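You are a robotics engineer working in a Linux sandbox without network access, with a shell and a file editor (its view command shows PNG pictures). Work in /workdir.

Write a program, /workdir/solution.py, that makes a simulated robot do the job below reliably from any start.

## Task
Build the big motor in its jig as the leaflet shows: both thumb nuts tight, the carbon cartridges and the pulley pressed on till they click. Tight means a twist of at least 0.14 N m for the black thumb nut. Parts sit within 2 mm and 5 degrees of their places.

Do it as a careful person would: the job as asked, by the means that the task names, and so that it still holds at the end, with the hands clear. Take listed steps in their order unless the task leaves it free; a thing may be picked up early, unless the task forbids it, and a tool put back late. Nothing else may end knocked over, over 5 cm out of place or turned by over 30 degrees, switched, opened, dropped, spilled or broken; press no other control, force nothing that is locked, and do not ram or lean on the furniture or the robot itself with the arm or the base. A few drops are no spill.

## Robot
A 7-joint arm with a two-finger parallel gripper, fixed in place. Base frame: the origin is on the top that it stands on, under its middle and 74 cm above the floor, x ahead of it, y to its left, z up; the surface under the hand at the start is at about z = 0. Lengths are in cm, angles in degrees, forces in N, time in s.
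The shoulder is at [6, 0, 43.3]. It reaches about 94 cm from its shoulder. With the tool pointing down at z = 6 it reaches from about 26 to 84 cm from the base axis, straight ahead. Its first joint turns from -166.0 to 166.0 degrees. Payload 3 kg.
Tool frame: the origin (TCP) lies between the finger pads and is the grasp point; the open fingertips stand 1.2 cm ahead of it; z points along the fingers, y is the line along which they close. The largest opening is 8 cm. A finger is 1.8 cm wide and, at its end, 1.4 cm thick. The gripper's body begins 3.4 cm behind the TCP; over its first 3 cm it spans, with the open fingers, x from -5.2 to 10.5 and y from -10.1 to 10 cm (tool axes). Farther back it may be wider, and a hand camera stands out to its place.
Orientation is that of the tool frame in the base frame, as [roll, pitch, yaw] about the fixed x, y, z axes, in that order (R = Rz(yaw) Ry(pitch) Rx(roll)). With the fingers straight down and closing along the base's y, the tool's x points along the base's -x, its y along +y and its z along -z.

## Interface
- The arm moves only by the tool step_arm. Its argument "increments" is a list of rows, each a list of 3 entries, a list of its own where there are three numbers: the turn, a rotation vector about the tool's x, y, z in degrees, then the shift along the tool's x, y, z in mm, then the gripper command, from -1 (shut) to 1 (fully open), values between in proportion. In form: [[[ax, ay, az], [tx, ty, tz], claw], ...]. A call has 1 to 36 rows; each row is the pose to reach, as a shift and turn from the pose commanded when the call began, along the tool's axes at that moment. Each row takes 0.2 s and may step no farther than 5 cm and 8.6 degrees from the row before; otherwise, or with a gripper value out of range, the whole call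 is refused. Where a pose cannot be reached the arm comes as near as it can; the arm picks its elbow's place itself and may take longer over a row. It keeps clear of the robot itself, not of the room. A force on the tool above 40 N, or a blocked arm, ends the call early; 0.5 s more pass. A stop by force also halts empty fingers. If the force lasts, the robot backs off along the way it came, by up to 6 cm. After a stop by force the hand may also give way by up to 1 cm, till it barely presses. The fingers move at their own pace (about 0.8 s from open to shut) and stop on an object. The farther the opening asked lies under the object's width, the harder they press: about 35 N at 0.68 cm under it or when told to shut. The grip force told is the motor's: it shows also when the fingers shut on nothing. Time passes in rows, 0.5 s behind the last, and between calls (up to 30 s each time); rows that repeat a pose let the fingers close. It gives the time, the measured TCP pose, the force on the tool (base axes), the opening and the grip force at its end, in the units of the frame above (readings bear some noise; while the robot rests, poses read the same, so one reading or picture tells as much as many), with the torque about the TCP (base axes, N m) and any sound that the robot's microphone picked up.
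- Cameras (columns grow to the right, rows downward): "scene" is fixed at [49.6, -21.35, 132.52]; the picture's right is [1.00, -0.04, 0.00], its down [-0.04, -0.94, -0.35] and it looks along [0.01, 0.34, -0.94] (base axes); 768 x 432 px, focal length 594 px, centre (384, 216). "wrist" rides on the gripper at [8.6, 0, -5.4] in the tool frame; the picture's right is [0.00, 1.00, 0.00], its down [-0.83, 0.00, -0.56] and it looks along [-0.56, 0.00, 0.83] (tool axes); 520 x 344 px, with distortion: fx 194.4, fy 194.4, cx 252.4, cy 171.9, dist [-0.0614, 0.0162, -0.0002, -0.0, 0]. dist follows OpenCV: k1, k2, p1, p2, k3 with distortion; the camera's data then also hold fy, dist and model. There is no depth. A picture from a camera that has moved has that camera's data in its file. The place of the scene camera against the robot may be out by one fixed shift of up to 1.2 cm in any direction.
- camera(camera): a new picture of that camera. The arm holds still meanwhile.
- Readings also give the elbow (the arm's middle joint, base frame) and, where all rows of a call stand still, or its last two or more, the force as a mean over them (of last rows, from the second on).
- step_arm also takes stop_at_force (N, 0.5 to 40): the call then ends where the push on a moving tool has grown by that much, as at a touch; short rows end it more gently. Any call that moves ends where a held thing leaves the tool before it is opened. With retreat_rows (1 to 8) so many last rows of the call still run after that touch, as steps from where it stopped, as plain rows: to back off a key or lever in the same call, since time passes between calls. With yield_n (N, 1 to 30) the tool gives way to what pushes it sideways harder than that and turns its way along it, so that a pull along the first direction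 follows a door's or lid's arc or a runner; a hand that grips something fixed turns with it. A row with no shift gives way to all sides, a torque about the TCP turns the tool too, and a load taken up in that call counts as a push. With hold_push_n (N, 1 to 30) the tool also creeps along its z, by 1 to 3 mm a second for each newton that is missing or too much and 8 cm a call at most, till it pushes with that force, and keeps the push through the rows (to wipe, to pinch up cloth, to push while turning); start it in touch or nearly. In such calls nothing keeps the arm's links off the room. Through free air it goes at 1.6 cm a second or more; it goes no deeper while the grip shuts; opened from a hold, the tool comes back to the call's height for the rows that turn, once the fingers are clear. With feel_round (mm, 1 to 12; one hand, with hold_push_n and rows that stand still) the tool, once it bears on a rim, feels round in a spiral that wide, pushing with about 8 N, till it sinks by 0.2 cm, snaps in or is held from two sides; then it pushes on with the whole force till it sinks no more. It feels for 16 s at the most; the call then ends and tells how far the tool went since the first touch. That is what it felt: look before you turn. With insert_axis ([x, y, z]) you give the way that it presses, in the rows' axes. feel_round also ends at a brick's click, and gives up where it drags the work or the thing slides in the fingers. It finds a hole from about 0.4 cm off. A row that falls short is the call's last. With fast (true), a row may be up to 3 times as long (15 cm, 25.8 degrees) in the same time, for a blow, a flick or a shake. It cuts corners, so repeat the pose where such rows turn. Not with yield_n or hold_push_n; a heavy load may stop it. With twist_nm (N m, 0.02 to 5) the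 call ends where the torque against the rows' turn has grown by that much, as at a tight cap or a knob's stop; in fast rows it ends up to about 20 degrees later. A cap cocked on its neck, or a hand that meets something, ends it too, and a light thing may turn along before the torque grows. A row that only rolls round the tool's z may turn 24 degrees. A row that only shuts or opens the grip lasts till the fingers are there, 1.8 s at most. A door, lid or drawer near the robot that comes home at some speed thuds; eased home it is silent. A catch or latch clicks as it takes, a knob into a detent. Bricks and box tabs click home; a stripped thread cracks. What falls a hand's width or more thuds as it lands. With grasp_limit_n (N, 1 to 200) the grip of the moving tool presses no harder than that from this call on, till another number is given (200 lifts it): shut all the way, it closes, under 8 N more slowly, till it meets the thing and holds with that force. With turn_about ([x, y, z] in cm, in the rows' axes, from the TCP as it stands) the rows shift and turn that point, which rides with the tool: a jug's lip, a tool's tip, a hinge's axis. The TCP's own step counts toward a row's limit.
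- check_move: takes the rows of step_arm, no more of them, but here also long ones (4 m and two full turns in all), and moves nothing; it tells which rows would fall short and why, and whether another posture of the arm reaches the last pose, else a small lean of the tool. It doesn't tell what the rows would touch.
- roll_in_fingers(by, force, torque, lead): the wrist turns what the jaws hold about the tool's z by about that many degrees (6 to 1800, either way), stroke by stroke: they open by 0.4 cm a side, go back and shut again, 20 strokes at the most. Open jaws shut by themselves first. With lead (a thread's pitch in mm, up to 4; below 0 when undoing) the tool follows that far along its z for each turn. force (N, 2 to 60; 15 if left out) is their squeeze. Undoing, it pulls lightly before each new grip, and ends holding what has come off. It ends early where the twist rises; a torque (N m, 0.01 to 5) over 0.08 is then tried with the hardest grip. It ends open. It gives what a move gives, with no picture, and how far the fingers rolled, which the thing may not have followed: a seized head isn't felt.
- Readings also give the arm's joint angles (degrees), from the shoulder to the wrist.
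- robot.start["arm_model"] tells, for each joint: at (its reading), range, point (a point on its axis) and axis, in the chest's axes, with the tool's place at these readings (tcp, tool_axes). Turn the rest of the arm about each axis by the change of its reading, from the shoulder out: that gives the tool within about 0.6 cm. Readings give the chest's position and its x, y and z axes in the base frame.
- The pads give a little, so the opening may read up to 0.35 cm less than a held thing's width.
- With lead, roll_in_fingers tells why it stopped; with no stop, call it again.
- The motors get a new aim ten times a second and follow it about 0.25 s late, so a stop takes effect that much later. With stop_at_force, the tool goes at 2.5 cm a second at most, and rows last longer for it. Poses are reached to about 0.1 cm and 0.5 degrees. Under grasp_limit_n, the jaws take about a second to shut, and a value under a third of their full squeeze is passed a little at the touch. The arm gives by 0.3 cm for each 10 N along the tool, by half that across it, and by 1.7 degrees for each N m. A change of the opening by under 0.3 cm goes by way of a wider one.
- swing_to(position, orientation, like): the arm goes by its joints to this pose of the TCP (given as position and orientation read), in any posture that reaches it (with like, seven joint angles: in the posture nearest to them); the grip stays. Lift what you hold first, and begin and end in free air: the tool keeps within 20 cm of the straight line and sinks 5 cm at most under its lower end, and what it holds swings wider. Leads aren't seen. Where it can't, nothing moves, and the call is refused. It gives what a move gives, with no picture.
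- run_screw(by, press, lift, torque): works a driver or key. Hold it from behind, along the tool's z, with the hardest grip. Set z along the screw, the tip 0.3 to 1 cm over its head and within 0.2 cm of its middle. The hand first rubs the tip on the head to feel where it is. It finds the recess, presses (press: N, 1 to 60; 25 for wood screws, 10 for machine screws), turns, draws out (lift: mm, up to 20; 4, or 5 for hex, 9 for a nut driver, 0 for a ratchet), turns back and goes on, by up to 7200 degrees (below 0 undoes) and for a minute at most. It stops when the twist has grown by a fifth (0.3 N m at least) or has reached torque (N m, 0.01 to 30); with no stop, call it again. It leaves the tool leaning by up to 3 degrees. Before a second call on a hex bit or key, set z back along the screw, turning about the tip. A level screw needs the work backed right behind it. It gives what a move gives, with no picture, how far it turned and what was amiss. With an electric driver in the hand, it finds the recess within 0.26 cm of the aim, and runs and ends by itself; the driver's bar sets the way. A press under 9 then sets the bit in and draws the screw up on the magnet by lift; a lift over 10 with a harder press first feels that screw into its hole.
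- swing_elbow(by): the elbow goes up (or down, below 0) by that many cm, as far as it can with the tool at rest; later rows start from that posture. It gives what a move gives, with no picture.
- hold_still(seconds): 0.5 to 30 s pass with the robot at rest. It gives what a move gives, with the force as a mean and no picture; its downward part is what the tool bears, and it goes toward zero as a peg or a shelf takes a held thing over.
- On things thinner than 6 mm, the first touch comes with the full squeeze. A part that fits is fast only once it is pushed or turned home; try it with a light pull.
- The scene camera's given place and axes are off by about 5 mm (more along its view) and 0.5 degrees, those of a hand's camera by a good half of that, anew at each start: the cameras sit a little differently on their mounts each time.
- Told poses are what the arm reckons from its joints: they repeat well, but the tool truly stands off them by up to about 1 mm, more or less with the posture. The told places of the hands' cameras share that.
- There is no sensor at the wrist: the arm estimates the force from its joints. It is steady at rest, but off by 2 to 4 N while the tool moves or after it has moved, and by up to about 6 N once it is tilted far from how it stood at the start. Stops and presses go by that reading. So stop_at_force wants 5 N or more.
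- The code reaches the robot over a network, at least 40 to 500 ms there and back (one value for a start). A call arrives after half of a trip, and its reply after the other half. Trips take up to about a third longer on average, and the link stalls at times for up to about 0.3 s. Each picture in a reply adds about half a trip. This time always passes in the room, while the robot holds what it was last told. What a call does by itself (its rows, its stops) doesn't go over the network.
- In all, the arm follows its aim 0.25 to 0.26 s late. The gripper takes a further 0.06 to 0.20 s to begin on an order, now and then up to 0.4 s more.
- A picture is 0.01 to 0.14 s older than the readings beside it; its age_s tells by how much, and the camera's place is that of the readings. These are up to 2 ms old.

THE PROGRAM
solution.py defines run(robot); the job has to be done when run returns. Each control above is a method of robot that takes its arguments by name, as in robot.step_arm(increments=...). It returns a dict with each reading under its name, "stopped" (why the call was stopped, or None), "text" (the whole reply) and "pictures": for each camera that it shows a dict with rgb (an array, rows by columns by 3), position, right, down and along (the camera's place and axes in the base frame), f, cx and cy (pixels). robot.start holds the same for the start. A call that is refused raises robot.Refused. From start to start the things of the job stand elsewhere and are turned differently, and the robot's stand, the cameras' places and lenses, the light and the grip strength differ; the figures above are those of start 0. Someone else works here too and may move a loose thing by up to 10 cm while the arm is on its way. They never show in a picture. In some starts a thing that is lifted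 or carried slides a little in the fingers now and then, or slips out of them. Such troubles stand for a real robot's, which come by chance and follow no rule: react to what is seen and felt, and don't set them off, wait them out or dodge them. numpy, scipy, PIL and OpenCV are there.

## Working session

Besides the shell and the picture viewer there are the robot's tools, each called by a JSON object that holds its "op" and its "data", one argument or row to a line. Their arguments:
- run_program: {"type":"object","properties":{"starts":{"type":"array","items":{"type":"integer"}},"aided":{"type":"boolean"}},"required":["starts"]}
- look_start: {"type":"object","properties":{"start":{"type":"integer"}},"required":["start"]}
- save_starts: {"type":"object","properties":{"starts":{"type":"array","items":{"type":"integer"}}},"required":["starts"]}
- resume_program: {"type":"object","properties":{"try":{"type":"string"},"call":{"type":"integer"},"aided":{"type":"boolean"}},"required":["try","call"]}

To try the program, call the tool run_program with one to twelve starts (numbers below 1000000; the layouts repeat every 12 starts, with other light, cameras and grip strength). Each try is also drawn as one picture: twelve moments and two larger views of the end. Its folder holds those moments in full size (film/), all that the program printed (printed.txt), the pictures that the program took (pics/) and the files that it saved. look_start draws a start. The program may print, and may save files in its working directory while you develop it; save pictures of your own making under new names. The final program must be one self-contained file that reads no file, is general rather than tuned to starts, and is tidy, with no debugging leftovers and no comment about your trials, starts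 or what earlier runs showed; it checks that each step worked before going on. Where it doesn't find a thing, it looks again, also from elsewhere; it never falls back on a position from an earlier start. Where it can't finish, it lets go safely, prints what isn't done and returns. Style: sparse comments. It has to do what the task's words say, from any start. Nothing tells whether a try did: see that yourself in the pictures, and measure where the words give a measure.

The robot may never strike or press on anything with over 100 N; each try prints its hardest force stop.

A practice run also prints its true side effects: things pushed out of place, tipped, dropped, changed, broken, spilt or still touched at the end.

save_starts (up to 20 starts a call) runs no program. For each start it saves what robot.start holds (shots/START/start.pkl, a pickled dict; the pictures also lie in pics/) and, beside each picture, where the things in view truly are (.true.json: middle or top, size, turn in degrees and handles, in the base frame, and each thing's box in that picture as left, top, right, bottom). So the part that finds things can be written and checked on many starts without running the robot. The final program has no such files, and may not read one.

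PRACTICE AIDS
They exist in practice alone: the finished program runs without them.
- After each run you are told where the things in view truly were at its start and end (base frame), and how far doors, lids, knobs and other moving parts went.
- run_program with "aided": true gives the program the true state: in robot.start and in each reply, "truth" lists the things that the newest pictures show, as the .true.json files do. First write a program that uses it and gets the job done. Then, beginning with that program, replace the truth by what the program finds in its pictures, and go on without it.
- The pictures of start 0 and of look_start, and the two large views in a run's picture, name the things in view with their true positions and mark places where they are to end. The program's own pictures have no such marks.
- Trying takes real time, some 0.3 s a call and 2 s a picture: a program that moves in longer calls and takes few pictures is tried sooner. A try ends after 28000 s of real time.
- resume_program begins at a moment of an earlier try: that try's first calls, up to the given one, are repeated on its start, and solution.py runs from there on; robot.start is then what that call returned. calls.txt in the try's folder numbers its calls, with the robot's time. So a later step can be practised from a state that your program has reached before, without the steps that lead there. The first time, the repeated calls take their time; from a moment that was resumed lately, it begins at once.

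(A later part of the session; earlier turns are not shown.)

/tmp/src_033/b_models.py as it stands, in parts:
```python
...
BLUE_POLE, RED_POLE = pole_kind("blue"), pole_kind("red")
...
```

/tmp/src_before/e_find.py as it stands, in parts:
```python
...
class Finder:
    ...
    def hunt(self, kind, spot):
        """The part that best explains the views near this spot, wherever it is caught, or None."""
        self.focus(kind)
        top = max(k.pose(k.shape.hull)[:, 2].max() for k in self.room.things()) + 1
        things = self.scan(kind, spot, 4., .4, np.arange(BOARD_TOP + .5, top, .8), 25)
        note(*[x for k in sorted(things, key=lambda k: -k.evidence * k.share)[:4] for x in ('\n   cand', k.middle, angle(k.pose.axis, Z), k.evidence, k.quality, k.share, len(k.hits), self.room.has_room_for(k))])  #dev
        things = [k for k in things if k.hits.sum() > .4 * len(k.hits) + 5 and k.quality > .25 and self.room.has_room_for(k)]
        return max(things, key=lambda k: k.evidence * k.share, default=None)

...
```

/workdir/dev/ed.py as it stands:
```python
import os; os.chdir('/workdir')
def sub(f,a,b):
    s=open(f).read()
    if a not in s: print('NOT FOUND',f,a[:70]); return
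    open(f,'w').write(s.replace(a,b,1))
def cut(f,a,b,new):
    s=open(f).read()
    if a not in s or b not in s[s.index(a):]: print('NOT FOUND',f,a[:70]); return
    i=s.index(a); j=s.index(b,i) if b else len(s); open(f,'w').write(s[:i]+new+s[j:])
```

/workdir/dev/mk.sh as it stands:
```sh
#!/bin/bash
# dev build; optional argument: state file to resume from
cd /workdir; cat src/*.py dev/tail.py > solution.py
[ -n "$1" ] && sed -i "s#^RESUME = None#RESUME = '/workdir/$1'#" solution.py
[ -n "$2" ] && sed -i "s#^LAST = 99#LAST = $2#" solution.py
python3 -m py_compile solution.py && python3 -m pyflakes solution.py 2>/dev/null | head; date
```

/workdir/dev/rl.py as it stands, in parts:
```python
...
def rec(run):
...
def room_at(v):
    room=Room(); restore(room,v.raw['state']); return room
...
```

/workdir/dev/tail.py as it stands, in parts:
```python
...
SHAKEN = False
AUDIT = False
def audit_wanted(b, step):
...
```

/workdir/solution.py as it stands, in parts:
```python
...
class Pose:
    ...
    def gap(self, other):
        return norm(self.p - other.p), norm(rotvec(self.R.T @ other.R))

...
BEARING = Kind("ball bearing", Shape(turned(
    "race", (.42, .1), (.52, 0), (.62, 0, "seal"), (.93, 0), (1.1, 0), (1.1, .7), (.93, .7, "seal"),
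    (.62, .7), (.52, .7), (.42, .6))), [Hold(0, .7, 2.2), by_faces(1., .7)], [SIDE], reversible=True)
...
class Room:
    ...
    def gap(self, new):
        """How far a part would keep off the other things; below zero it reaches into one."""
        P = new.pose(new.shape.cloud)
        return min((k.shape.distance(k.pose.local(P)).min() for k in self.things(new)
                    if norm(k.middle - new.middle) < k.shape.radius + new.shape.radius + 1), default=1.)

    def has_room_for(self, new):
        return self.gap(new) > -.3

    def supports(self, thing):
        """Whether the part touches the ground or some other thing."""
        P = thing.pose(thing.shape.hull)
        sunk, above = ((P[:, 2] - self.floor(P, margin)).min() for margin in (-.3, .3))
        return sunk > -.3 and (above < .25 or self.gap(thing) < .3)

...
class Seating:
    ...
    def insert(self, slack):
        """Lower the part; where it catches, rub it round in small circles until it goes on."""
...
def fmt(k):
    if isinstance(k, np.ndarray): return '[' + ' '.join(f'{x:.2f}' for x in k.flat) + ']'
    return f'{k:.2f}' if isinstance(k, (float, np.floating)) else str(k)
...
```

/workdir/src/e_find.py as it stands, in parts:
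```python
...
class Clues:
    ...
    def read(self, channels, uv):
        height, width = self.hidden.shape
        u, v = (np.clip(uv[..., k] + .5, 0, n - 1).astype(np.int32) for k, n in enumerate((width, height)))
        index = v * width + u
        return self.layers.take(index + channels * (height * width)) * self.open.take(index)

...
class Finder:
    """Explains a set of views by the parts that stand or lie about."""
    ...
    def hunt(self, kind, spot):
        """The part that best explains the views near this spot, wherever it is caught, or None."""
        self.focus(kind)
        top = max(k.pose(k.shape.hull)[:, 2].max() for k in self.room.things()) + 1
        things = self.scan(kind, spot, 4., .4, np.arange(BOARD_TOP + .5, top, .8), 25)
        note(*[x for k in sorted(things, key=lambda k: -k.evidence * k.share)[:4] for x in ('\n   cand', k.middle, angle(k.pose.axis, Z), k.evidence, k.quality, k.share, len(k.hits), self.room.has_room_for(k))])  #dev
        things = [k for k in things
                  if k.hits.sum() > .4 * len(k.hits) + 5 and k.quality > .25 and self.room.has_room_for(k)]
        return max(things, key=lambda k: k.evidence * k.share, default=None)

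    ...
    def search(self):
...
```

```bash
cd /workdir; python3 - <<'EOF'
import sys; sys.path.insert(0,'dev')
from ed import *
sub('src/e_find.py','''        things = [k for k in things
                  if k.hits.sum() > .4 * len(k.hits) + 5 and k.quality > .25 and self.room.has_room_for(k)]''','''        things = [k for k in things if k.hits.sum() > .4 * len(k.hits) + 5 and k.quality > .25
                  and self.room.has_room_for(k) and self.room.supports(k)]''')
EOF
cat > /tmp/t.py <<'EOF'
import sys; sys.path.insert(0,'dev')
from rl import *
import rl
rl.note=lambda *a: None
for run,last,kind in (('034_start101',20,BLUE_POLE),('035_start108',102,RED_POLE),('035_start108',56,RED_POLE),('035_start108',56,BEARING)):
    V=rec(run); room=room_at(V[last]); th=Finder(room,[V[i] for i in range(last-3,last+1)]).hunt(kind,room.jig(Z*6)); print(run,last,th and (fmt(th.middle),fmt(th.share),fmt(room.gap(th))))
EOF
python3 /tmp/t.py; dev/mk.sh; sed -i 's/^AUDIT = False/AUDIT = True/' solution.py; python3 -m py_compile solution.py; grep -n "^AUDIT\|^SHAKEN\|^RESUME\|^LAST" solution.py
```

```text
034_start101 20 ('[51.35 23.08 4.97]', '0.66', '-0.05')
035_start108 102 ('[45.89 26.69 5.43]', '0.67', '-0.02')
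035_start108 56 ('[45.93 26.97 4.90]', '0.70', '-0.01')
035_start108 56 None
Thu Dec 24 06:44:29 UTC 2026
2678:SHAKEN = False
2679:AUDIT = True
2693:RESUME = None
2694:LAST = 99
```

{"op": "run_program", "data": {
  "starts": [120,121,122,123,124,125,126,127,128,129,130,131]
}}

```text
start 120: the program ran to its end; ended at 1513 s after 841 calls; force stops 0; side effects: none; picture: runs/036_start120/film.png
truly, at the start (base frame, cm): red pole piece middle [25.6, 30.2, 3.9], turned -120.0 degrees; blue pole piece middle [48.7, 18.0, 3.9], turned -174.0 degrees; ball bearing middle [33.5, 21.0, 3.0], turned 0.0 degrees; ball bearing middle [58.5, 21.0, 3.0], turned 0.0 degrees; armature middle [42.2, 44.2, 7.3], turned -89.0 degrees; steel motor housing middle [21.6, 40.0, 4.8], turned 43.0 degrees; white impeller middle [64.4, 45.8, 2.7], turned -91.0 degrees; black thumb nut middle [68.0, 15.2, 1.0], turned -94.0 degrees; black thumb nut middle [56.6, 45.6, 2.5], turned -115.0 degrees; carbon cartridge middle [56.4, 28.0, 3.3], turned -33.0 degrees; carbon cartridge middle [66.6, 41.2, 3.3], turned -4.0 degrees; brass pulley middle [84.2, 19.5, 0.7], turned -113.0 degrees; motor end bell middle [46.0, 25.5, 6.2], turned 0.0 degrees; big motor board middle [46.0, 32.5, 2.6], turned 0.0 degrees; leaflet middle [40.0, 60.5, 13.3], turned 0.0 degrees
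truly, at the end (base frame, cm): steel motor housing middle [46.0, 25.5, 5.4], turned -85.0 degrees; motor end plate middle [46.1, 25.4, 9.1], turned 0.0 degrees; white impeller middle [46.1, 25.4, 11.0], turned -139.0 degrees; black thumb nut middle [49.3, 25.5, 10.1], turned 125.0 degrees; black thumb nut middle [42.7, 25.5, 10.1], turned 103.0 degrees; carbon cartridge middle [46.1, 23.4, 9.3], turned 6.0 degrees; brass pulley middle [46.1, 25.4, 12.6], turned -53.0 degrees; motor end bell middle [46.0, 25.5, 6.2], turned 0.0 degrees; big motor board middle [46.0, 32.5, 2.6], turned 0.0 degrees; leaflet middle [40.0, 60.5, 13.3], turned 0.0 degrees
The blue pole piece isn't in its place any more.
armature: the armature slipped out of the fingers.
housing: the motor housing slipped out of the fingers.
second thumb nut: the thumb nut slipped out of the fingers.
The motor is built.

start 121: the program ran to its end; ended at 1194 s after 627 calls; force stops 0; side effects: none; picture: runs/036_start121/film.png
truly, at the start (base frame, cm): red pole piece middle [47.3, 7.0, 0.6], turned -3.0 degrees; ball bearing middle [33.5, 16.0, 3.0], turned 0.0 degrees; ball bearing middle [58.5, 16.0, 3.0], turned 0.0 degrees; armature middle [27.9, 33.4, 7.3], turned -147.0 degrees; steel motor housing middle [34.5, 8.1, 3.0], turned 43.0 degrees; brass spacer middle [37.9, 25.3, 2.6], turned -167.0 degrees; motor end plate middle [49.0, 33.5, 2.5], turned 165.0 degrees; white impeller middle [57.3, 8.5, 0.9], turned 135.0 degrees; black thumb nut middle [56.5, 40.7, 2.5], turned 79.0 degrees; black thumb nut middle [79.5, 24.2, 2.5], turned 32.0 degrees; carbon cartridge middle [40.8, 27.8, 3.3], turned 142.0 degrees; carbon cartridge middle [55.7, 22.3, 3.3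], turned 23.0 degrees; brass pulley middle [73.9, 36.4, 2.5], turned 97.0 degrees; motor end bell middle [46.0, 20.5, 6.2], turned 0.0 degrees; big motor board middle [46.0, 27.5, 2.6], turned 0.0 degrees
truly, at the end (base frame, cm): steel motor housing middle [46.0, 20.5, 5.4], turned 42.0 degrees; motor end plate middle [46.1, 20.4, 9.1], turned 0.0 degrees; white impeller middle [46.1, 20.4, 11.0], turned 126.0 degrees; black thumb nut middle [42.7, 20.5, 10.1], turned -50.0 degrees; black thumb nut middle [49.3, 20.5, 10.1], turned -35.0 degrees; carbon cartridge middle [46.1, 18.4, 9.3], turned 64.0 degrees; brass pulley middle [46.1, 20.4, 12.6], turned 97.0 degrees; motor end bell middle [46.0, 20.5, 6.2], turned 0.0 degrees; big motor board middle [46.0, 27.5, 2.6], turned 0.0 degrees; leaflet middle [43.4, 56.4, 13.3], turned 0.0 degrees
The motor is built.

start 122: the program ran to its end; ended at 1197 s after 643 calls; force stops 0; side effects: none; picture: runs/036_start122/film.png
truly, at the start (base frame, cm): red pole piece middle [43.2, 25.4, 3.9], turned -3.0 degrees; blue pole piece middle [20.2, 28.5, 3.9], turned 142.0 degrees; ball bearing middle [38.5, 11.0, 3.0], turned 0.0 degrees; ball bearing middle [63.5, 11.0, 3.0], turned 0.0 degrees; armature middle [63.0, 4.5, 5.5], turned 79.0 degrees; steel motor housing middle [30.2, 11.4, 4.8], turned -44.0 degrees; brass spacer middle [50.7, 3.4, 0.8], turned 82.0 degrees; motor end plate middle [59.6, 28.9, 2.5], turned 2.0 degrees; white impeller middle [74.8, 14.3, 2.7], turned -41.0 degrees; black thumb nut middle [42.0, 3.5, 0.7], turned -108.0 degrees; black thumb nut middle [86.8, 14.4, 2.5], turned -23.0 degrees; carbon cartridge middle [48.4, 9.5, 3.3], turned 78.0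 degrees; carbon cartridge middle [58.0, 9.1, 3.3], turned -105.0 degrees; brass pulley middle [46.5, 4.1, 0.7], turned 10.0 degrees
truly, at the end (base frame, cm): steel motor housing middle [51.0, 15.5, 5.4], turned -24.0 degrees; motor end plate middle [51.1, 15.5, 9.1], turned 0.0 degrees; white impeller middle [51.1, 15.4, 11.0], turned -62.0 degrees; black thumb nut middle [47.7, 15.5, 10.1], turned 164.0 degrees; black thumb nut middle [54.3, 15.5, 10.1], turned -80.0 degrees; carbon cartridge middle [51.1, 13.4, 9.3], turned -105.0 degrees; brass pulley middle [51.1, 15.4, 12.6], turned 29.0 degrees; motor end bell middle [51.0, 15.5, 6.2], turned 0.0 degrees; big motor board middle [51.0, 22.5, 2.6], turned 0.0 degrees; leaflet middle [44.5, 51.0, 13.3], turned -1.0 degrees
pulley: the fingers missed the pulley.
The motor is built.

start 123: the program ran to its end; ended at 1087 s after 615 calls; force stops 0; side effects: none; picture: runs/036_start123/film.png
truly, at the start (base frame, cm): red pole piece middle [38.0, 7.4, 2.1], turned 147.0 degrees; blue pole piece middle [32.8, 30.1, 3.9], turned 62.0 degrees; ball bearing middle [38.5, 16.0, 3.0], turned 0.0 degrees; ball bearing middle [63.5, 16.0, 3.0], turned 0.0 degrees; armature middle [16.6, 31.0, 7.3], turned 44.0 degrees; steel motor housing middle [40.8, 34.7, 4.8], turned 82.0 degrees; brass spacer middle [23.4, 9.9, 0.8], turned 98.0 degrees; motor end plate middle [78.7, 37.7, 2.5], turned 46.0 degrees; white impeller middle [86.6, 23.2, 2.7], turned 145.0 degrees; black thumb nut middle [71.9, 19.0, 2.5], turned 42.0 degrees; black thumb nut middle [85.0, 13.2, 2.5], turned -2.0 degrees; carbon cartridge middle [50.4, 15.2, 3.3], turned 155.0 degrees; carbon cartridge middle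 [80.1, 22.8, 3.3], turned 96.0 degrees; brass pulley middle [50.7, 7.6, 0.7], turned 43.0 degrees; motor end bell middle [51.0, 20.5, 6.2], turned 0.0 degrees
truly, at the end (base frame, cm): steel motor housing middle [51.0, 20.5, 5.4], turned 52.0 degrees; motor end plate middle [51.1, 20.5, 9.1], turned 0.0 degrees; white impeller middle [51.1, 20.4, 11.0], turned 174.0 degrees; black thumb nut middle [47.7, 20.5, 10.1], turned -86.0 degrees; black thumb nut middle [54.3, 20.5, 10.1], turned -42.0 degrees; carbon cartridge middle [51.1, 18.4, 9.3], turned 127.0 degrees; brass pulley middle [51.1, 20.5, 12.6], turned 63.0 degrees; motor end bell middle [51.0, 20.5, 6.2], turned 0.0 degrees; big motor board middle [51.0, 27.5, 2.6], turned 0.0 degrees; leaflet middle [42.3, 54.9, 13.3], turned 0.0 degrees
The motor is built.

start 124: the program ran to its end; ended at 1525 s after 804 calls; force stops 0; side effects: none; picture: runs/036_start124/film.png
truly, at the start (base frame, cm): red pole piece middle [31.8, 19.7, 3.9], turned -21.0 degrees; blue pole piece middle [24.9, 30.7, 3.9], turned 24.0 degrees; ball bearing middle [38.5, 16.0, 3.0], turned 0.0 degrees; ball bearing middle [63.5, 16.0, 3.0], turned 0.0 degrees; armature middle [37.6, 30.5, 7.3], turned -155.0 degrees; brass spacer middle [45.3, 34.5, 2.6], turned 123.0 degrees; motor end plate middle [63.9, 33.8, 2.5], turned -87.0 degrees; white impeller middle [54.7, 9.2, 0.9], turned -18.0 degrees; black thumb nut middle [47.1, 29.9, 2.5], turned -150.0 degrees; black thumb nut middle [78.4, 7.9, 0.7], turned -158.0 degrees; carbon cartridge middle [52.1, 33.5, 3.3], turned -130.0 degrees; carbon cartridge middle [76.0, 35.5, 3.3], turned 30.0 degrees; brass pulley middle [80.8, 33.0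, 2.5], turned 18.0 degrees; motor end bell middle [51.0, 20.5, 6.2], turned 0.0 degrees; big motor board middle [51.0, 27.5, 2.6], turned 0.0 degrees
truly, at the end (base frame, cm): steel motor housing middle [51.0, 20.5, 5.4], turned -165.0 degrees; motor end plate middle [51.1, 20.4, 9.1], turned 180.0 degrees; white impeller middle [51.1, 20.4, 11.0], turned -58.0 degrees; black thumb nut middle [47.7, 20.5, 10.1], turned -161.0 degrees; black thumb nut middle [54.3, 20.5, 10.1], turned -112.0 degrees; carbon cartridge middle [51.1, 18.4, 9.3], turned 86.0 degrees; brass pulley middle [51.1, 20.5, 12.6], turned 59.0 degrees; motor end bell middle [51.0, 20.5, 6.2], turned 0.0 degrees; big motor board middle [51.0, 27.5, 2.6], turned 0.0 degrees; leaflet middle [45.0, 55.5, 13.3], turned 0.0 degrees
The red pole piece isn't in its place any more.
The motor is built.

start 125: the program ran to its end; ended at 1243 s after 659 calls; force stops 1, the hardest at 40 N; side effects: none; picture: runs/036_start125/film.png
truly, at the start (base frame, cm): red pole piece middle [23.4, 25.8, 3.9], turned 45.0 degrees; blue pole piece middle [43.4, 39.1, 3.9], turned 117.0 degrees; ball bearing middle [38.5, 21.0, 3.0], turned 0.0 degrees; ball bearing middle [63.5, 21.0, 3.0], turned 0.0 degrees; armature middle [27.0, 16.9, 7.3], turned 72.0 degrees; steel motor housing middle [21.9, 37.0, 4.8], turned 98.0 degrees; brass spacer middle [51.9, 19.3, 2.6], turned 164.0 degrees; motor end plate middle [73.0, 30.4, 2.5], turned -93.0 degrees; white impeller middle [86.9, 20.5, 2.7], turned -168.0 degrees; black thumb nut middle [56.5, 39.9, 2.5], turned 61.0 degrees; black thumb nut middle [56.2, 34.5, 2.5], turned -4.0 degrees; carbon cartridge middle [49.2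, 44.8, 3.3], turned 46.0 degrees; carbon cartridge middle [47.4, 37.2, 3.3], turned 138.0 degrees; brass pulley middle [56.2, 16.8, 2.5], turned 71.0 degrees; leaflet middle [41.4, 60.3, 13.3], turned 1.0 degrees; big motor board middle [51.0, 32.5, 2.6], turned 0.0 degrees
truly, at the end (base frame, cm): steel motor housing middle [51.0, 25.5, 5.4], turned 38.0 degrees; motor end plate middle [51.1, 25.4, 9.1], turned 180.0 degrees; white impeller middle [51.1, 25.4, 11.0], turned -139.0 degrees; black thumb nut middle [54.3, 25.5, 10.1], turned -58.0 degrees; black thumb nut middle [47.7, 25.5, 10.1], turned -66.0 degrees; carbon cartridge middle [51.1, 23.4, 9.3], turned 46.0 degrees; brass pulley middle [51.1, 25.4, 12.6], turned -3.0 degrees; motor end bell middle [51.0, 25.5, 6.2], turned 0.0 degrees; big motor board middle [51.0, 32.5, 2.6], turned 0.0 degrees; leaflet middle [41.4, 60.3, 13.3], turned 1.0 degrees
The motor is built.

start 126: the program ran to its end; ended at 1283 s after 698 calls; force stops 0; side effects: none; picture: runs/036_start126/film.png
truly, at the start (base frame, cm): red pole piece middle [64.6, 15.0, 2.1], turned -47.0 degrees; blue pole piece middle [22.1, 11.5, 0.6], turned -15.0 degrees; ball bearing middle [38.5, 21.0, 3.0], turned 0.0 degrees; ball bearing middle [63.5, 21.0, 3.0], turned 0.0 degrees; armature middle [39.3, 13.5, 5.5], turned -167.0 degrees; steel motor housing middle [56.9, 11.3, 2.6], turned 0.0 degrees; brass spacer middle [17.4, 35.5, 2.6], turned 18.0 degrees; motor end plate middle [39.8, 35.7, 2.5], turned -172.0 degrees; white impeller middle [73.9, 45.5, 2.7], turned 17.0 degrees; black thumb nut middle [51.6, 33.8, 2.5], turned 0.0 degrees; black thumb nut middle [81.7, 15.1, 0.7],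 turned 4.0 degrees; carbon cartridge middle [53.7, 39.6, 3.3], turned 74.0 degrees; carbon cartridge middle [66.4, 31.8, 3.3], turned 127.0 degrees; brass pulley middle [58.4, 35.6, 2.5], turned 169.0 degrees; leaflet middle [45.0, 60.5, 13.3], turned 0.0 degrees; big motor board middle [51.0, 32.5, 2.6], turned 0.0 degrees
truly, at the end (base frame, cm): steel motor housing middle [51.0, 25.5, 5.4], turned 175.0 degrees; motor end plate middle [51.1, 25.5, 9.1], turned 179.0 degrees; white impeller middle [51.0, 25.5, 11.0], turned 27.0 degrees; black thumb nut middle [47.7, 25.5, 10.1], turned 88.0 degrees; black thumb nut middle [54.3, 25.5, 10.1], turned -89.0 degrees; carbon cartridge middle [51.0, 23.4, 9.3], turned 148.0 degrees; brass pulley middle [51.0, 25.5, 12.6], turned 148.0 degrees; motor end bell middle [51.0, 25.5, 6.2], turned 0.0 degrees; big motor board middle [51.0, 32.5, 2.6], turned 0.0 degrees; leaflet middle [45.0, 60.5, 13.3], turned 0.0 degrees
housing: the motor housing slipped out of the fingers.
housing: the motor housing slipped out of the fingers.
The motor is built.

start 127: the program ran to its end; ended at 1039 s after 591 calls; force stops 0; side effects: none; picture: runs/036_start127/film.png
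truly, at the start (base frame, cm): red pole piece middle [18.1, 28.8, 3.9], turned -62.0 degrees; blue pole piece middle [32.2, 14.0, 2.1], turned 136.0 degrees; ball bearing middle [38.5, 21.0, 3.0], turned 0.0 degrees; ball bearing middle [63.5, 21.0, 3.0], turned 0.0 degrees; armature middle [23.8, 24.6, 7.3], turned 177.0 degrees; steel motor housing middle [46.7, 39.1, 4.8], turned 135.0 degrees; brass spacer middle [40.9, 39.7, 2.6], turned -77.0 degrees; motor end plate middle [72.7, 39.4, 2.5], turned -55.0 degrees; white impeller middle [74.0, 11.2, 0.9], turned -83.0 degrees; black thumb nut middle [73.7, 25.3, 2.5], turned -70.0 degrees; black thumb nut middle [64.7, 41.7, 2.5], turned 74.0 degrees; carbon cartridge middle [59.6, 24.9, 3.3], turned -119.0 degrees; carbon cartridge middle [80.8, 36.9, 3.3], turned -170.0 degrees; brass pulley middle [57.4, 12.9, 0.7], turned -147.0 degrees; motor end bell middle [51.0, 25.5, 6.2], turned 0.0 degrees; big motor board middle [51.0, 32.5, 2.6], turned 0.0 degrees
truly, at the end (base frame, cm): steel motor housing middle [51.0, 25.5, 5.4], turned 108.0 degrees; motor end plate middle [51.1, 25.4, 9.1], turned 180.0 degrees; white impeller middle [51.1, 25.5, 11.0], turned -93.0 degrees; black thumb nut middle [54.3, 25.5, 10.1], turned -153.0 degrees; black thumb nut middle [47.7, 25.5, 10.1], turned -42.0 degrees; carbon cartridge middle [51.1, 23.4, 9.3], turned -109.0 degrees; brass pulley middle [51.1, 25.4, 12.6], turned -137.0 degrees; motor end bell middle [51.0, 25.5, 6.2], turned 0.0 degrees; big motor board middle [51.0, 32.5, 2.6], turned 0.0 degrees; leaflet middle [44.2, 60.5, 13.3], turned 2.0 degrees
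The motor is built.

start 128: the program ran to its end; ended at 1801 s after 832 calls; force stops 0; side effects: none; picture: runs/036_start128/film.png
truly, at the start (base frame, cm): red pole piece middle [29.5, -6.9, 1.5], turned -134.0 degrees; blue pole piece middle [45.0, -19.5, 3.9], turned 179.0 degrees; ball bearing middle [35.0, -5.3, 3.0], turned -45.0 degrees; ball bearing middle [52.7, -23.0, 3.0], turned -45.0 degrees; armature middle [29.5, 20.2, 7.3], turned -140.0 degrees; steel motor housing middle [41.3, 9.9, 4.8], turned -2.0 degrees; brass spacer middle [28.1, 7.3, 2.6], turned -140.0 degrees; motor end plate middle [58.1, -9.4, 2.5], turned -135.0 degrees; white impeller middle [52.3, -4.7, 2.7], turned -27.0 degrees; black thumb nut middle [62.3, -38.4, 2.5], turned -136.0 degrees; black thumb nut middle [68.7, -2.1, 2.5], turned -22.0 degrees; carbon cartridge middle [64.1, -11.8, 3.3], turned -152.0 degrees; carbon cartridge middle [76.2, -26.2, 3.3], turned 13.0 degrees; brass pulley middle [78.1, -34.2, 0.7], turned -40.0 degrees; motor end bell middle [47.0, -11.0, 6.2], turned -45.0 degrees; big motor board middle [52.0, -6.0, 2.6], turned -45.0 degrees
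truly, at the end (base frame, cm): steel motor housing middle [47.0, -11.0, 5.4], turned -45.0 degrees; motor end plate middle [47.0, -11.0, 9.1], turned 135.0 degrees; white impeller middle [47.0, -11.0, 11.0], turned 64.0 degrees; black thumb nut middle [49.4, -13.3, 10.1], turned 159.0 degrees; black thumb nut middle [44.7, -8.6, 10.1], turned -168.0 degrees; carbon cartridge middle [45.6, -12.5, 9.3], turned 35.0 degrees; brass pulley middle [47.0, -11.0, 12.6], turned 44.0 degrees; motor end bell middle [47.0, -11.0, 6.2], turned -45.0 degrees; big motor board middle [52.0, -6.0, 2.6], turned -45.0 degrees; leaflet middle [62.9, 22.8, 13.3], turned -44.0 degrees
The blue pole piece isn't in its place any more.
end plate: the end plate slipped out of the fingers.
The motor is built.

start 129: the program ran to its end; ended at 1189 s after 632 calls; force stops 0; side effects: none; picture: runs/036_start129/film.png
truly, at the start (base frame, cm): red pole piece middle [26.7, 8.8, 3.9], turned -70.0 degrees; blue pole piece middle [42.6, -1.0, 3.9], turned 55.0 degrees; ball bearing middle [35.0, -5.3, 3.0], turned -45.0 degrees; ball bearing middle [52.7, -23.0, 3.0], turned -45.0 degrees; armature middle [40.3, 11.7, 7.3], turned 117.0 degrees; steel motor housing middle [54.3, -1.8, 4.8], turned 45.0 degrees; brass spacer middle [30.0, 19.7, 2.6], turned 140.0 degrees; motor end plate middle [69.6, -26.7, 3.1], turned -59.0 degrees; white impeller middle [42.5, -17.2, 2.7], turned 74.0 degrees; black thumb nut middle [75.1, -32.7, 2.5], turned 163.0 degrees; black thumb nut middle [54.4, -37.8, 0.7], turned -75.0 degrees; carbon cartridge middle [54.7, -14.3, 3.3], turned -159.0 degrees; carbon cartridge middle [57.6, -23.2, 3.3], turned 77.0 degrees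; brass pulley middle [79.7, -21.0, 2.5], turned -40.0 degrees; motor end bell middle [47.0, -11.0, 6.2], turned -45.0 degrees; big motor board middle [52.0, -6.0, 2.6], turned -45.0 degrees
truly, at the end (base frame, cm): steel motor housing middle [47.0, -11.0, 5.4], turned 17.0 degrees; motor end plate middle [47.0, -11.0, 9.1], turned -45.0 degrees; white impeller middle [47.0, -11.0, 11.0], turned 34.0 degrees; black thumb nut middle [49.3, -13.3, 10.1], turned 86.0 degrees; black thumb nut middle [44.7, -8.6, 10.1], turned -163.0 degrees; carbon cartridge middle [45.6, -12.4, 9.3], turned 103.0 degrees; brass pulley middle [47.0, -11.0, 12.6], turned -36.0 degrees; motor end bell middle [47.0, -11.0, 6.2], turned -45.0 degrees; big motor board middle [52.0, -6.0, 2.6], turned -45.0 degrees; leaflet middle [66.2, 18.6, 13.3], turned -44.0 degrees
The motor is built.

start 130: the program ran to its end; ended at 1094 s after 632 calls; force stops 0; side effects: none; picture: runs/036_start130/film.png
truly, at the start (base frame, cm): red pole piece middle [26.0, 36.7, 3.9], turned -11.0 degrees; blue pole piece middle [26.2, 29.0, 3.9], turned -167.0 degrees; ball bearing middle [33.5, 21.0, 3.0], turned 0.0 degrees; ball bearing middle [58.5, 21.0, 3.0], turned 0.0 degrees; armature middle [35.7, 39.9, 7.3], turned 95.0 degrees; steel motor housing middle [48.9, 42.9, 4.8], turned -63.0 degrees; brass spacer middle [37.3, 27.6, 2.6], turned -67.0 degrees; motor end plate middle [72.3, 34.7, 2.5], turned 88.0 degrees; white impeller middle [46.4, 31.9, 2.7], turned 176.0 degrees; black thumb nut middle [61.0, 17.4, 2.5], turned -103.0 degrees; black thumb nut middle [84.4, 22.7, 0.7], turned -156.0 degrees; carbon cartridge middle [41.9, 43.3, 3.3], turned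 -68.0 degrees; carbon cartridge middle [80.3, 20.7, 3.3], turned -162.0 degrees; brass pulley middle [67.3, 15.1, 0.7], turned -116.0 degrees; motor end bell middle [46.0, 25.5, 6.2], turned 0.0 degrees
truly, at the end (base frame, cm): steel motor housing middle [46.0, 25.5, 5.4], turned -93.0 degrees; motor end plate middle [46.1, 25.4, 9.1], turned 0.0 degrees; white impeller middle [46.1, 25.4, 11.0], turned 106.0 degrees; black thumb nut middle [42.7, 25.5, 10.1], turned 161.0 degrees; black thumb nut middle [49.3, 25.5, 10.1], turned 156.0 degrees; carbon cartridge middle [46.1, 23.4, 9.3], turned -133.0 degrees; brass pulley middle [46.1, 25.4, 12.6], turned -126.0 degrees; motor end bell middle [46.0, 25.5, 6.2], turned 0.0 degrees; big motor board middle [46.0, 32.5, 2.6], turned 0.0 degrees; leaflet middle [40.0, 60.5, 13.3], turned 0.0 degrees
The motor is built.

start 131: the program ran to its end; ended at 1100 s after 573 calls; force stops 0; side effects: none; picture: runs/036_start131/film.png
truly, at the start (base frame, cm): red pole piece middle [28.6, 12.0, 3.9], turned 6.0 degrees; blue pole piece middle [38.2, 28.6, 3.9], turned 143.0 degrees; ball bearing middle [38.5, 11.0, 3.0], turned 0.0 degrees; ball bearing middle [63.5, 11.0, 3.0], turned 0.0 degrees; armature middle [33.2, 0.4, 2.2], turned 140.0 degrees; motor end plate middle [56.3, 33.8, 2.5], turned 176.0 degrees; white impeller middle [86.9, 18.1, 2.7], turned -127.0 degrees; black thumb nut middle [58.9, 14.9, 2.5], turned 36.0 degrees; black thumb nut middle [45.9, 4.9, 0.7], turned -64.0 degrees; carbon cartridge middle [44.2, 12.7, 3.3], turned 1.0 degrees; carbon cartridge middle [78.3, 23.4, 3.3], turned -98.0 degrees; brass pulley middle [63.3, 4.1, 0.7], turned 167.0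 degrees; motor end bell middle [51.0, 15.5, 6.2], turned 0.0 degrees; big motor board middle [51.0, 22.5, 2.6], turned 0.0 degrees; leaflet middle [40.6, 50.6, 13.3], turned 2.0 degrees
truly, at the end (base frame, cm): steel motor housing middle [51.0, 15.5, 5.4], turned -160.0 degrees; motor end plate middle [51.0, 15.5, 9.1], turned 0.0 degrees; white impeller middle [51.0, 15.5, 11.0], turned -106.0 degrees; black thumb nut middle [47.7, 15.5, 10.1], turned -39.0 degrees; black thumb nut middle [54.3, 15.5, 10.1], turned -124.0 degrees; carbon cartridge middle [51.0, 13.4, 9.3], turned -69.0 degrees; brass pulley middle [51.0, 15.5, 12.6], turned 158.0 degrees; motor end bell middle [51.0, 15.5, 6.2], turned 0.0 degrees; big motor board middle [51.0, 22.5, 2.6], turned 0.0 degrees; leaflet middle [40.6, 50.6, 13.3], turned 2.0 degrees
The motor is built.
```

```bash
cd /workdir; ls runs | tail -3; grep -n "^AUDIT" solution.py; grep -H "CRASH\|REFUSED" runs/036_*/log.txt | cut -c1-200 | head; echo; grep -B3 -A3 "STOPPED stops" runs/036_start125/log.txt | cut -c1-170; n=$(grep "40 N" runs/036_start125/moves.txt | head -1 | cut -d' ' -f1); awk -v n=$n '$1>=n-4 && $1<=n+3' runs/036_start125/moves.txt | cut -c1-200; echo; awk '/^STEP 15/{on=1} on' runs/036_start122/log.txt | grep -v anchor | cut -c1-170
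```

```text
toy6_1
toy6_4
toy9_2
2679:AUDIT = True
runs/036_start121/log.txt:   REFUSED swing_to it found no way there; nothing moved #35
runs/036_start124/log.txt:   REFUSED swing_to it found no way there; nothing moved #19

 inhand 0.86 0.42 [0.01 0.01 -0.01] [0.03 -0.16 -0.01] w 2.09 #22
 anchor [-0.05 0.02 -0.03] -0.19 #22
  down? 0.08 0.40 #22
   STOPPED stops so far: 1, the hardest at 40 N | stopped in row 1: the force on the tool passed its limit at 40 N (the readings are from after the stop); the commanded p
  press [-0.01 0.02 0.04] [-1.90 0.20 1.70] #22
 verify 109 [0.01 0.01 0.02] 0.60 [-0.05 -0.04 0.28] 0.58 [-0.01 -0.00 0.79] 0.41 q [0.00 0.00] #23
STEP 1 blue pole piece call 90 t 165.00 cpu 46.08 MB 262 [28, 24, 2, 133, -2, 23, -10] #23
72 step_arm 2 {'stop_at_force': 12} 140.6 [50.94, 25.47, 4.92] [-180.0, 0.4, -139.5] [0.2, 2.0, 1.5] 2.09 [28.4, 41.3, 0.7, 127.4, -1.9, 10.9, -9.6] None
73 step_arm 2 {'stop_at_force': 12} 141.7 [51.03, 25.41, 5.04] [-180.0, 0.4, -139.5] [0.3, 1.1, 0.6] 2.09 [28.3, 41.2, 0.7, 127.3, -1.9, 11.1, -9.7] None
74 step_arm 3 {'stop_at_force': 7} 143.0 [50.99, 25.48, 4.66] [180.0, 0.5, -139.6] [2.1, 0.0, 3.2] 2.09 [28.5, 41.8, 0.7, 127.1, -1.9, 10.7, -9.6] None
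75 camera 0 {'camera': 'wrist'} None None None None None None None
76 step_arm 1 {} 145.9 [50.93, 25.46, 4.52] [-179.9, 0.0, -139.5] [-0.5, 1.8, 0.2] 3.21 [28.8, 41.9, 0.5, 126.8, -2.0, 11.3, -9.4] stopped in row 1: the force on the tool passed its limit at 40 N (the
77 step_arm 1 {} 147.4 [50.93, 25.45, 4.52] [180.0, 0.0, -139.5] [-1.3, 0.6, 1.5] 2.9 [28.7, 41.9, 0.5, 126.8, -2.0, 11.3, -9.5] None
78 step_arm 3 {} 149.0 [50.93, 25.44, 5.9] [180.0, 0.0, -139.5] [-0.1, 0.0, -0.5] 2.9 [28.6, 39.7, 0.6, 127.9, -2.0, 12.4, -9.5] None
79 step_arm 1 {} 149.9 [50.98, 25.54, 5.9] [180.0, -0.1, -139.5] [-0.8, 0.5, 0.4] 2.9 [28.7, 39.8, 0.6, 127.7, -2.0, 12.6, -9.4] None

STEP 15 pulley call 597 t 1123.20 cpu 153.84 MB 268 [44, 21, -21, 141, 26, 20, -40] #99
 exam [-0.04 0.07 0.00] tilt 0.00 q 0.92 h 0.77 0.76 93 last [0.00 -0.00 0.00] #100
 plan True w 2.40 ov 1.04 lean -0.00 0.01 lean 0.00 0.60 [51.01 15.49 11.87] #100
  study 0.76 0.66 0.77 0.67 False 2 #101
 exam [0.00 -0.01 0.04] tilt 0.09 q 0.88 h 0.76 0.75 154 last [-0.00 -0.00 0.00] #101
 grip [0.02 0.02 0.09] 0.00 2.40 [-0.40 -0.50 -0.10] #101
TROUBLE the fingers missed the pulley 1142.00  [10.2, 37.3, 1.6, 144.2, 30.5, -1.8, -89.2] #101
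STEP 15 pulley call 611 t 1147.70 cpu 156.41 MB 268 [28, 14, -18, 153, 18, 14, -78] #101
 gone pulley [46.49 4.09 0.73] -0.55 1.00 #102
 found pulley [49.56 -1.79 0.67] 180.00 0.86 #102
 exam [-0.08 0.03 -1.39] tilt 0.02 q 0.94 h 0.80 0.80 95 last [-0.00 -0.00 0.00] #103
  study 0.80 0.68 0.81 0.68 False 2 #104
 exam [-0.01 -0.00 0.05] tilt 0.05 q 0.93 h 0.80 0.78 113 last [-0.00 0.00 0.00] #104
 plan True w 2.40 ov 0.88 lean 0.05 0.00 lean 0.00 0.00 [51.01 15.49 11.87] #104
  study 0.77 0.67 0.77 0.67 False 2 #105
 exam [0.03 0.00 0.03] tilt 0.05 q 0.92 h 0.77 0.77 149 last [0.01 0.01 0.00] #105
 grip [0.00 -0.05 -0.01] 2.28 2.40 [-0.70 0.20 0.40] #105
 inhand 1.27 0.90 [0.02 -0.02 -0.01] [0.03 0.36 -0.01] w 2.28 #106
   HEARD snap 1185.70 #106
  stop 0.08 [-1.40 -0.60 1.10] #106
 inhand 1.28 0.90 [0.00 0.00 -0.00] [-0.01 0.17 0.00] w 2.28 #107
  down? 0.08 0.65 #107
END call 643 cpu 163.09 MB 268 #107
```

```bash
cd /workdir; cat > /tmp/t.py <<'EOF'
import glob,re,ast
for d in sorted(glob.glob('runs/03[356]_*')):
    L=open(d+'/moves.txt').read().split('\n'); log=open(d+'/log.txt').read()
    a,b=[int(re.search(rf'STEP {k} .*? call (\d+)',log).group(1)) for k in (0,1)]
    rows=[l for l in L if l and a<int(l.split()[0])<=b and 'step_arm' in l]
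    def parse(l):
        v=re.findall(r'\[[^\]]*\]',l); w=float(re.search(r'\] ([\d.]+) \[',l).group(1))
        return ast.literal_eval(v[0]),ast.literal_eval(v[1]),ast.literal_eval(v[2]),w
    i=max(k for k,l in enumerate(rows) if "'stop_at_force': 7" in l)
    p,q,r=parse(rows[i]),parse(rows[i+1]),parse(rows[i+2])
    print(d[-3:],'z',p[0][2],q[0][2],r[0][2],'yaw',p[1][2],'pitch',p[1][1],'F',p[2][2],q[2][2],'w',p[3],q[3],r[3],'STOP' if '40 N' in rows[i+1] else '')
EOF
python3 /tmp/t.py
```

```text
100 z 4.63 4.56 4.57 yaw -139.8 pitch -1.1 F 2.4 -1.2 w 2.1 2.91 2.91 
101 z 4.64 4.59 4.6 yaw -140.0 pitch 0.2 F 1.7 -0.7 w 2.12 2.93 2.93 
102 z 4.67 4.67 4.67 yaw -140.0 pitch 1.0 F -1.0 -2.2 w 2.11 2.91 2.91 
103 z 4.7 4.67 4.67 yaw -139.9 pitch 1.5 F 4.1 1.3 w 2.1 2.91 2.91 
104 z 4.69 4.61 4.61 yaw 174.9 pitch 0.7 F 3.6 2.3 w 2.1 2.9 2.9 
105 z 4.66 4.56 4.56 yaw 174.7 pitch 0.6 F 3.9 1.6 w 2.14 2.94 2.94 
106 z 4.61 4.55 4.55 yaw -139.7 pitch -0.3 F 4.2 3.9 w 2.18 2.86 2.89 
107 z 4.69 4.64 4.64 yaw -139.9 pitch -0.3 F 2.4 3.1 w 2.18 2.87 2.87 
t96 z 4.66 4.62 4.62 yaw -140.2 pitch -0.2 F 3.6 1.0 w 2.11 2.93 2.93 
t97 z 4.73 4.72 4.73 yaw -139.8 pitch 0.4 F 4.8 0.2 w 2.1 2.9 2.9 
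t98 z 4.64 4.53 4.53 yaw -140.0 pitch -0.5 F 3.5 -0.3 w 2.09 2.97 2.95 
t99 z 4.75 4.62 4.63 yaw -140.1 pitch -0.7 F 5.0 1.3 w 2.1 2.88 2.88 
108 z 4.55 4.53 4.54 yaw -140.0 pitch -0.3 F 2.8 -0.8 w 2.15 3.51 2.94 STOP
109 z 4.67 4.67 4.67 yaw -139.9 pitch -0.2 F 0.4 0.2 w 2.1 2.9 2.9 
110 z 4.68 4.58 4.59 yaw -140.3 pitch -0.1 F 1.5 -1.5 w 2.11 2.91 2.91 
111 z 4.68 4.56 4.57 yaw -140.5 pitch 0.4 F 2.4 1.1 w 2.11 2.92 2.92 
112 z 4.68 4.53 4.54 yaw -140.3 pitch 0.6 F 2.5 0.2 w 2.09 2.9 2.9 
113 z 4.67 4.54 4.55 yaw -140.3 pitch 0.5 F 2.1 1.6 w 2.14 2.92 2.92 
114 z 4.71 4.67 4.68 yaw -139.8 pitch -0.1 F 2.0 0.6 w 2.1 2.9 2.9 
115 z 4.64 4.62 4.63 yaw -140.4 pitch 1.4 F 0.9 0.3 w 2.18 2.87 2.87 
116 z 4.76 4.62 4.63 yaw 174.8 pitch -0.4 F 1.0 -0.2 w 2.09 2.89 2.89 
117 z 4.64 4.54 4.54 yaw 175.0 pitch -0.3 F 1.3 -0.3 w 2.14 2.93 2.93 
118 z 4.69 4.57 4.58 yaw -140.1 pitch -1.2 F 2.3 -0.6 w 2.09 2.9 2.9 
119 z 4.61 4.49 4.5 yaw -140.0 pitch -0.6 F 4.8 2.6 w 2.16 2.86 2.86 
120 z 4.68 4.55 4.56 yaw -140.5 pitch 0.1 F 1.9 1.3 w 2.14 2.94 2.94 
121 z 4.62 4.58 4.57 yaw -139.9 pitch 0.4 F 1.0 -0.1 w 2.1 3.11 3.32 
122 z 4.71 4.62 4.63 yaw -139.9 pitch 0.1 F 4.0 0.5 w 2.08 2.88 2.88 
123 z 4.62 4.5 4.5 yaw -139.8 pitch -0.3 F 3.6 3.3 w 2.11 2.91 2.91 
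124 z 4.63 4.51 4.51 yaw -139.1 pitch 0.6 F 3.3 1.3 w 2.1 2.9 2.9 
125 z 4.66 4.52 4.52 yaw -139.6 pitch 0.5 F 3.2 0.2 w 2.09 3.21 2.9 STOP
126 z 4.57 4.58 4.58 yaw -140.6 pitch -0.3 F 2.1 3.1 w 2.18 2.87 2.87 
127 z 4.61 4.6 4.6 yaw -140.1 pitch 1.6 F 1.2 0.5 w 2.16 2.94 2.94 
128 z 4.57 4.55 4.56 yaw 175.2 pitch -0.3 F 2.2 -0.4 w 2.13 2.91 2.91 
129 z 4.65 4.57 4.58 yaw 175.0 pitch -1.6 F 2.8 2.4 w 2.11 2.91 2.91 
130 z 4.65 4.58 4.58 yaw -140.1 pitch 0.9 F 3.3 0.2 w 2.11 3.43 3.34 
131 z 4.62 4.61 4.61 yaw -140.1 pitch 0.2 F 3.1 1.8 w 2.16 2.86 2.86 
```

```bash
cd /workdir && ls && ls runs | tail -5 && wc -l src/*.py && cat dev/final.sh dev/mk.sh dev/lint.py
```

```text
__pycache__
dev
pics
runs
shots
solution.py
src
start0
toy0_3
toy2_0
toy6_1
toy6_4
toy9_2
   311 src/a_geom.py
   191 src/b_models.py
   191 src/c_view.py
   129 src/d_room.py
   424 src/e_find.py
   334 src/f_arm.py
   269 src/g_plan.py
   761 src/h_build.py
  2610 total
#!/bin/bash
cd /workdir; cat src/*.py | grep -v '#dev$' > solution.py; python3 -m py_compile solution.py && wc -l solution.py; date
#!/bin/bash
# dev build; optional argument: state file to resume from
cd /workdir; cat src/*.py dev/tail.py > solution.py
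[ -n "$1" ] && sed -i "s#^RESUME = None#RESUME = '/workdir/$1'#" solution.py
[ -n "$2" ] && sed -i "s#^LAST = 99#LAST = $2#" solution.py
python3 -m py_compile solution.py && python3 -m pyflakes solution.py 2>/dev/null | head; date
import dis,builtins,types,sys,re
src=open('/workdir/solution.py').read(); code=compile(src,'s','exec'); g={'__name__':'x'}; exec(code,g)
attrs=set()
def walk(c):
    for i in dis.get_instructions(c):
        if i.opname=='LOAD_GLOBAL' and i.argval not in g and not hasattr(builtins,i.argval): print('undefined',i.argval,c.co_name)
    for k in c.co_consts:
        if isinstance(k,types.CodeType): walk(k)
walk(code)
for m in re.finditer(r'^\s*(?:def|class) (\w+)|^([A-Z_]+) =',src,re.M):
    n=m.group(1) or m.group(2)
    if len(re.findall(r'\b'+n+r'\b',src))<2 and not n.startswith('__') and n!='run': print('unused',n)
```

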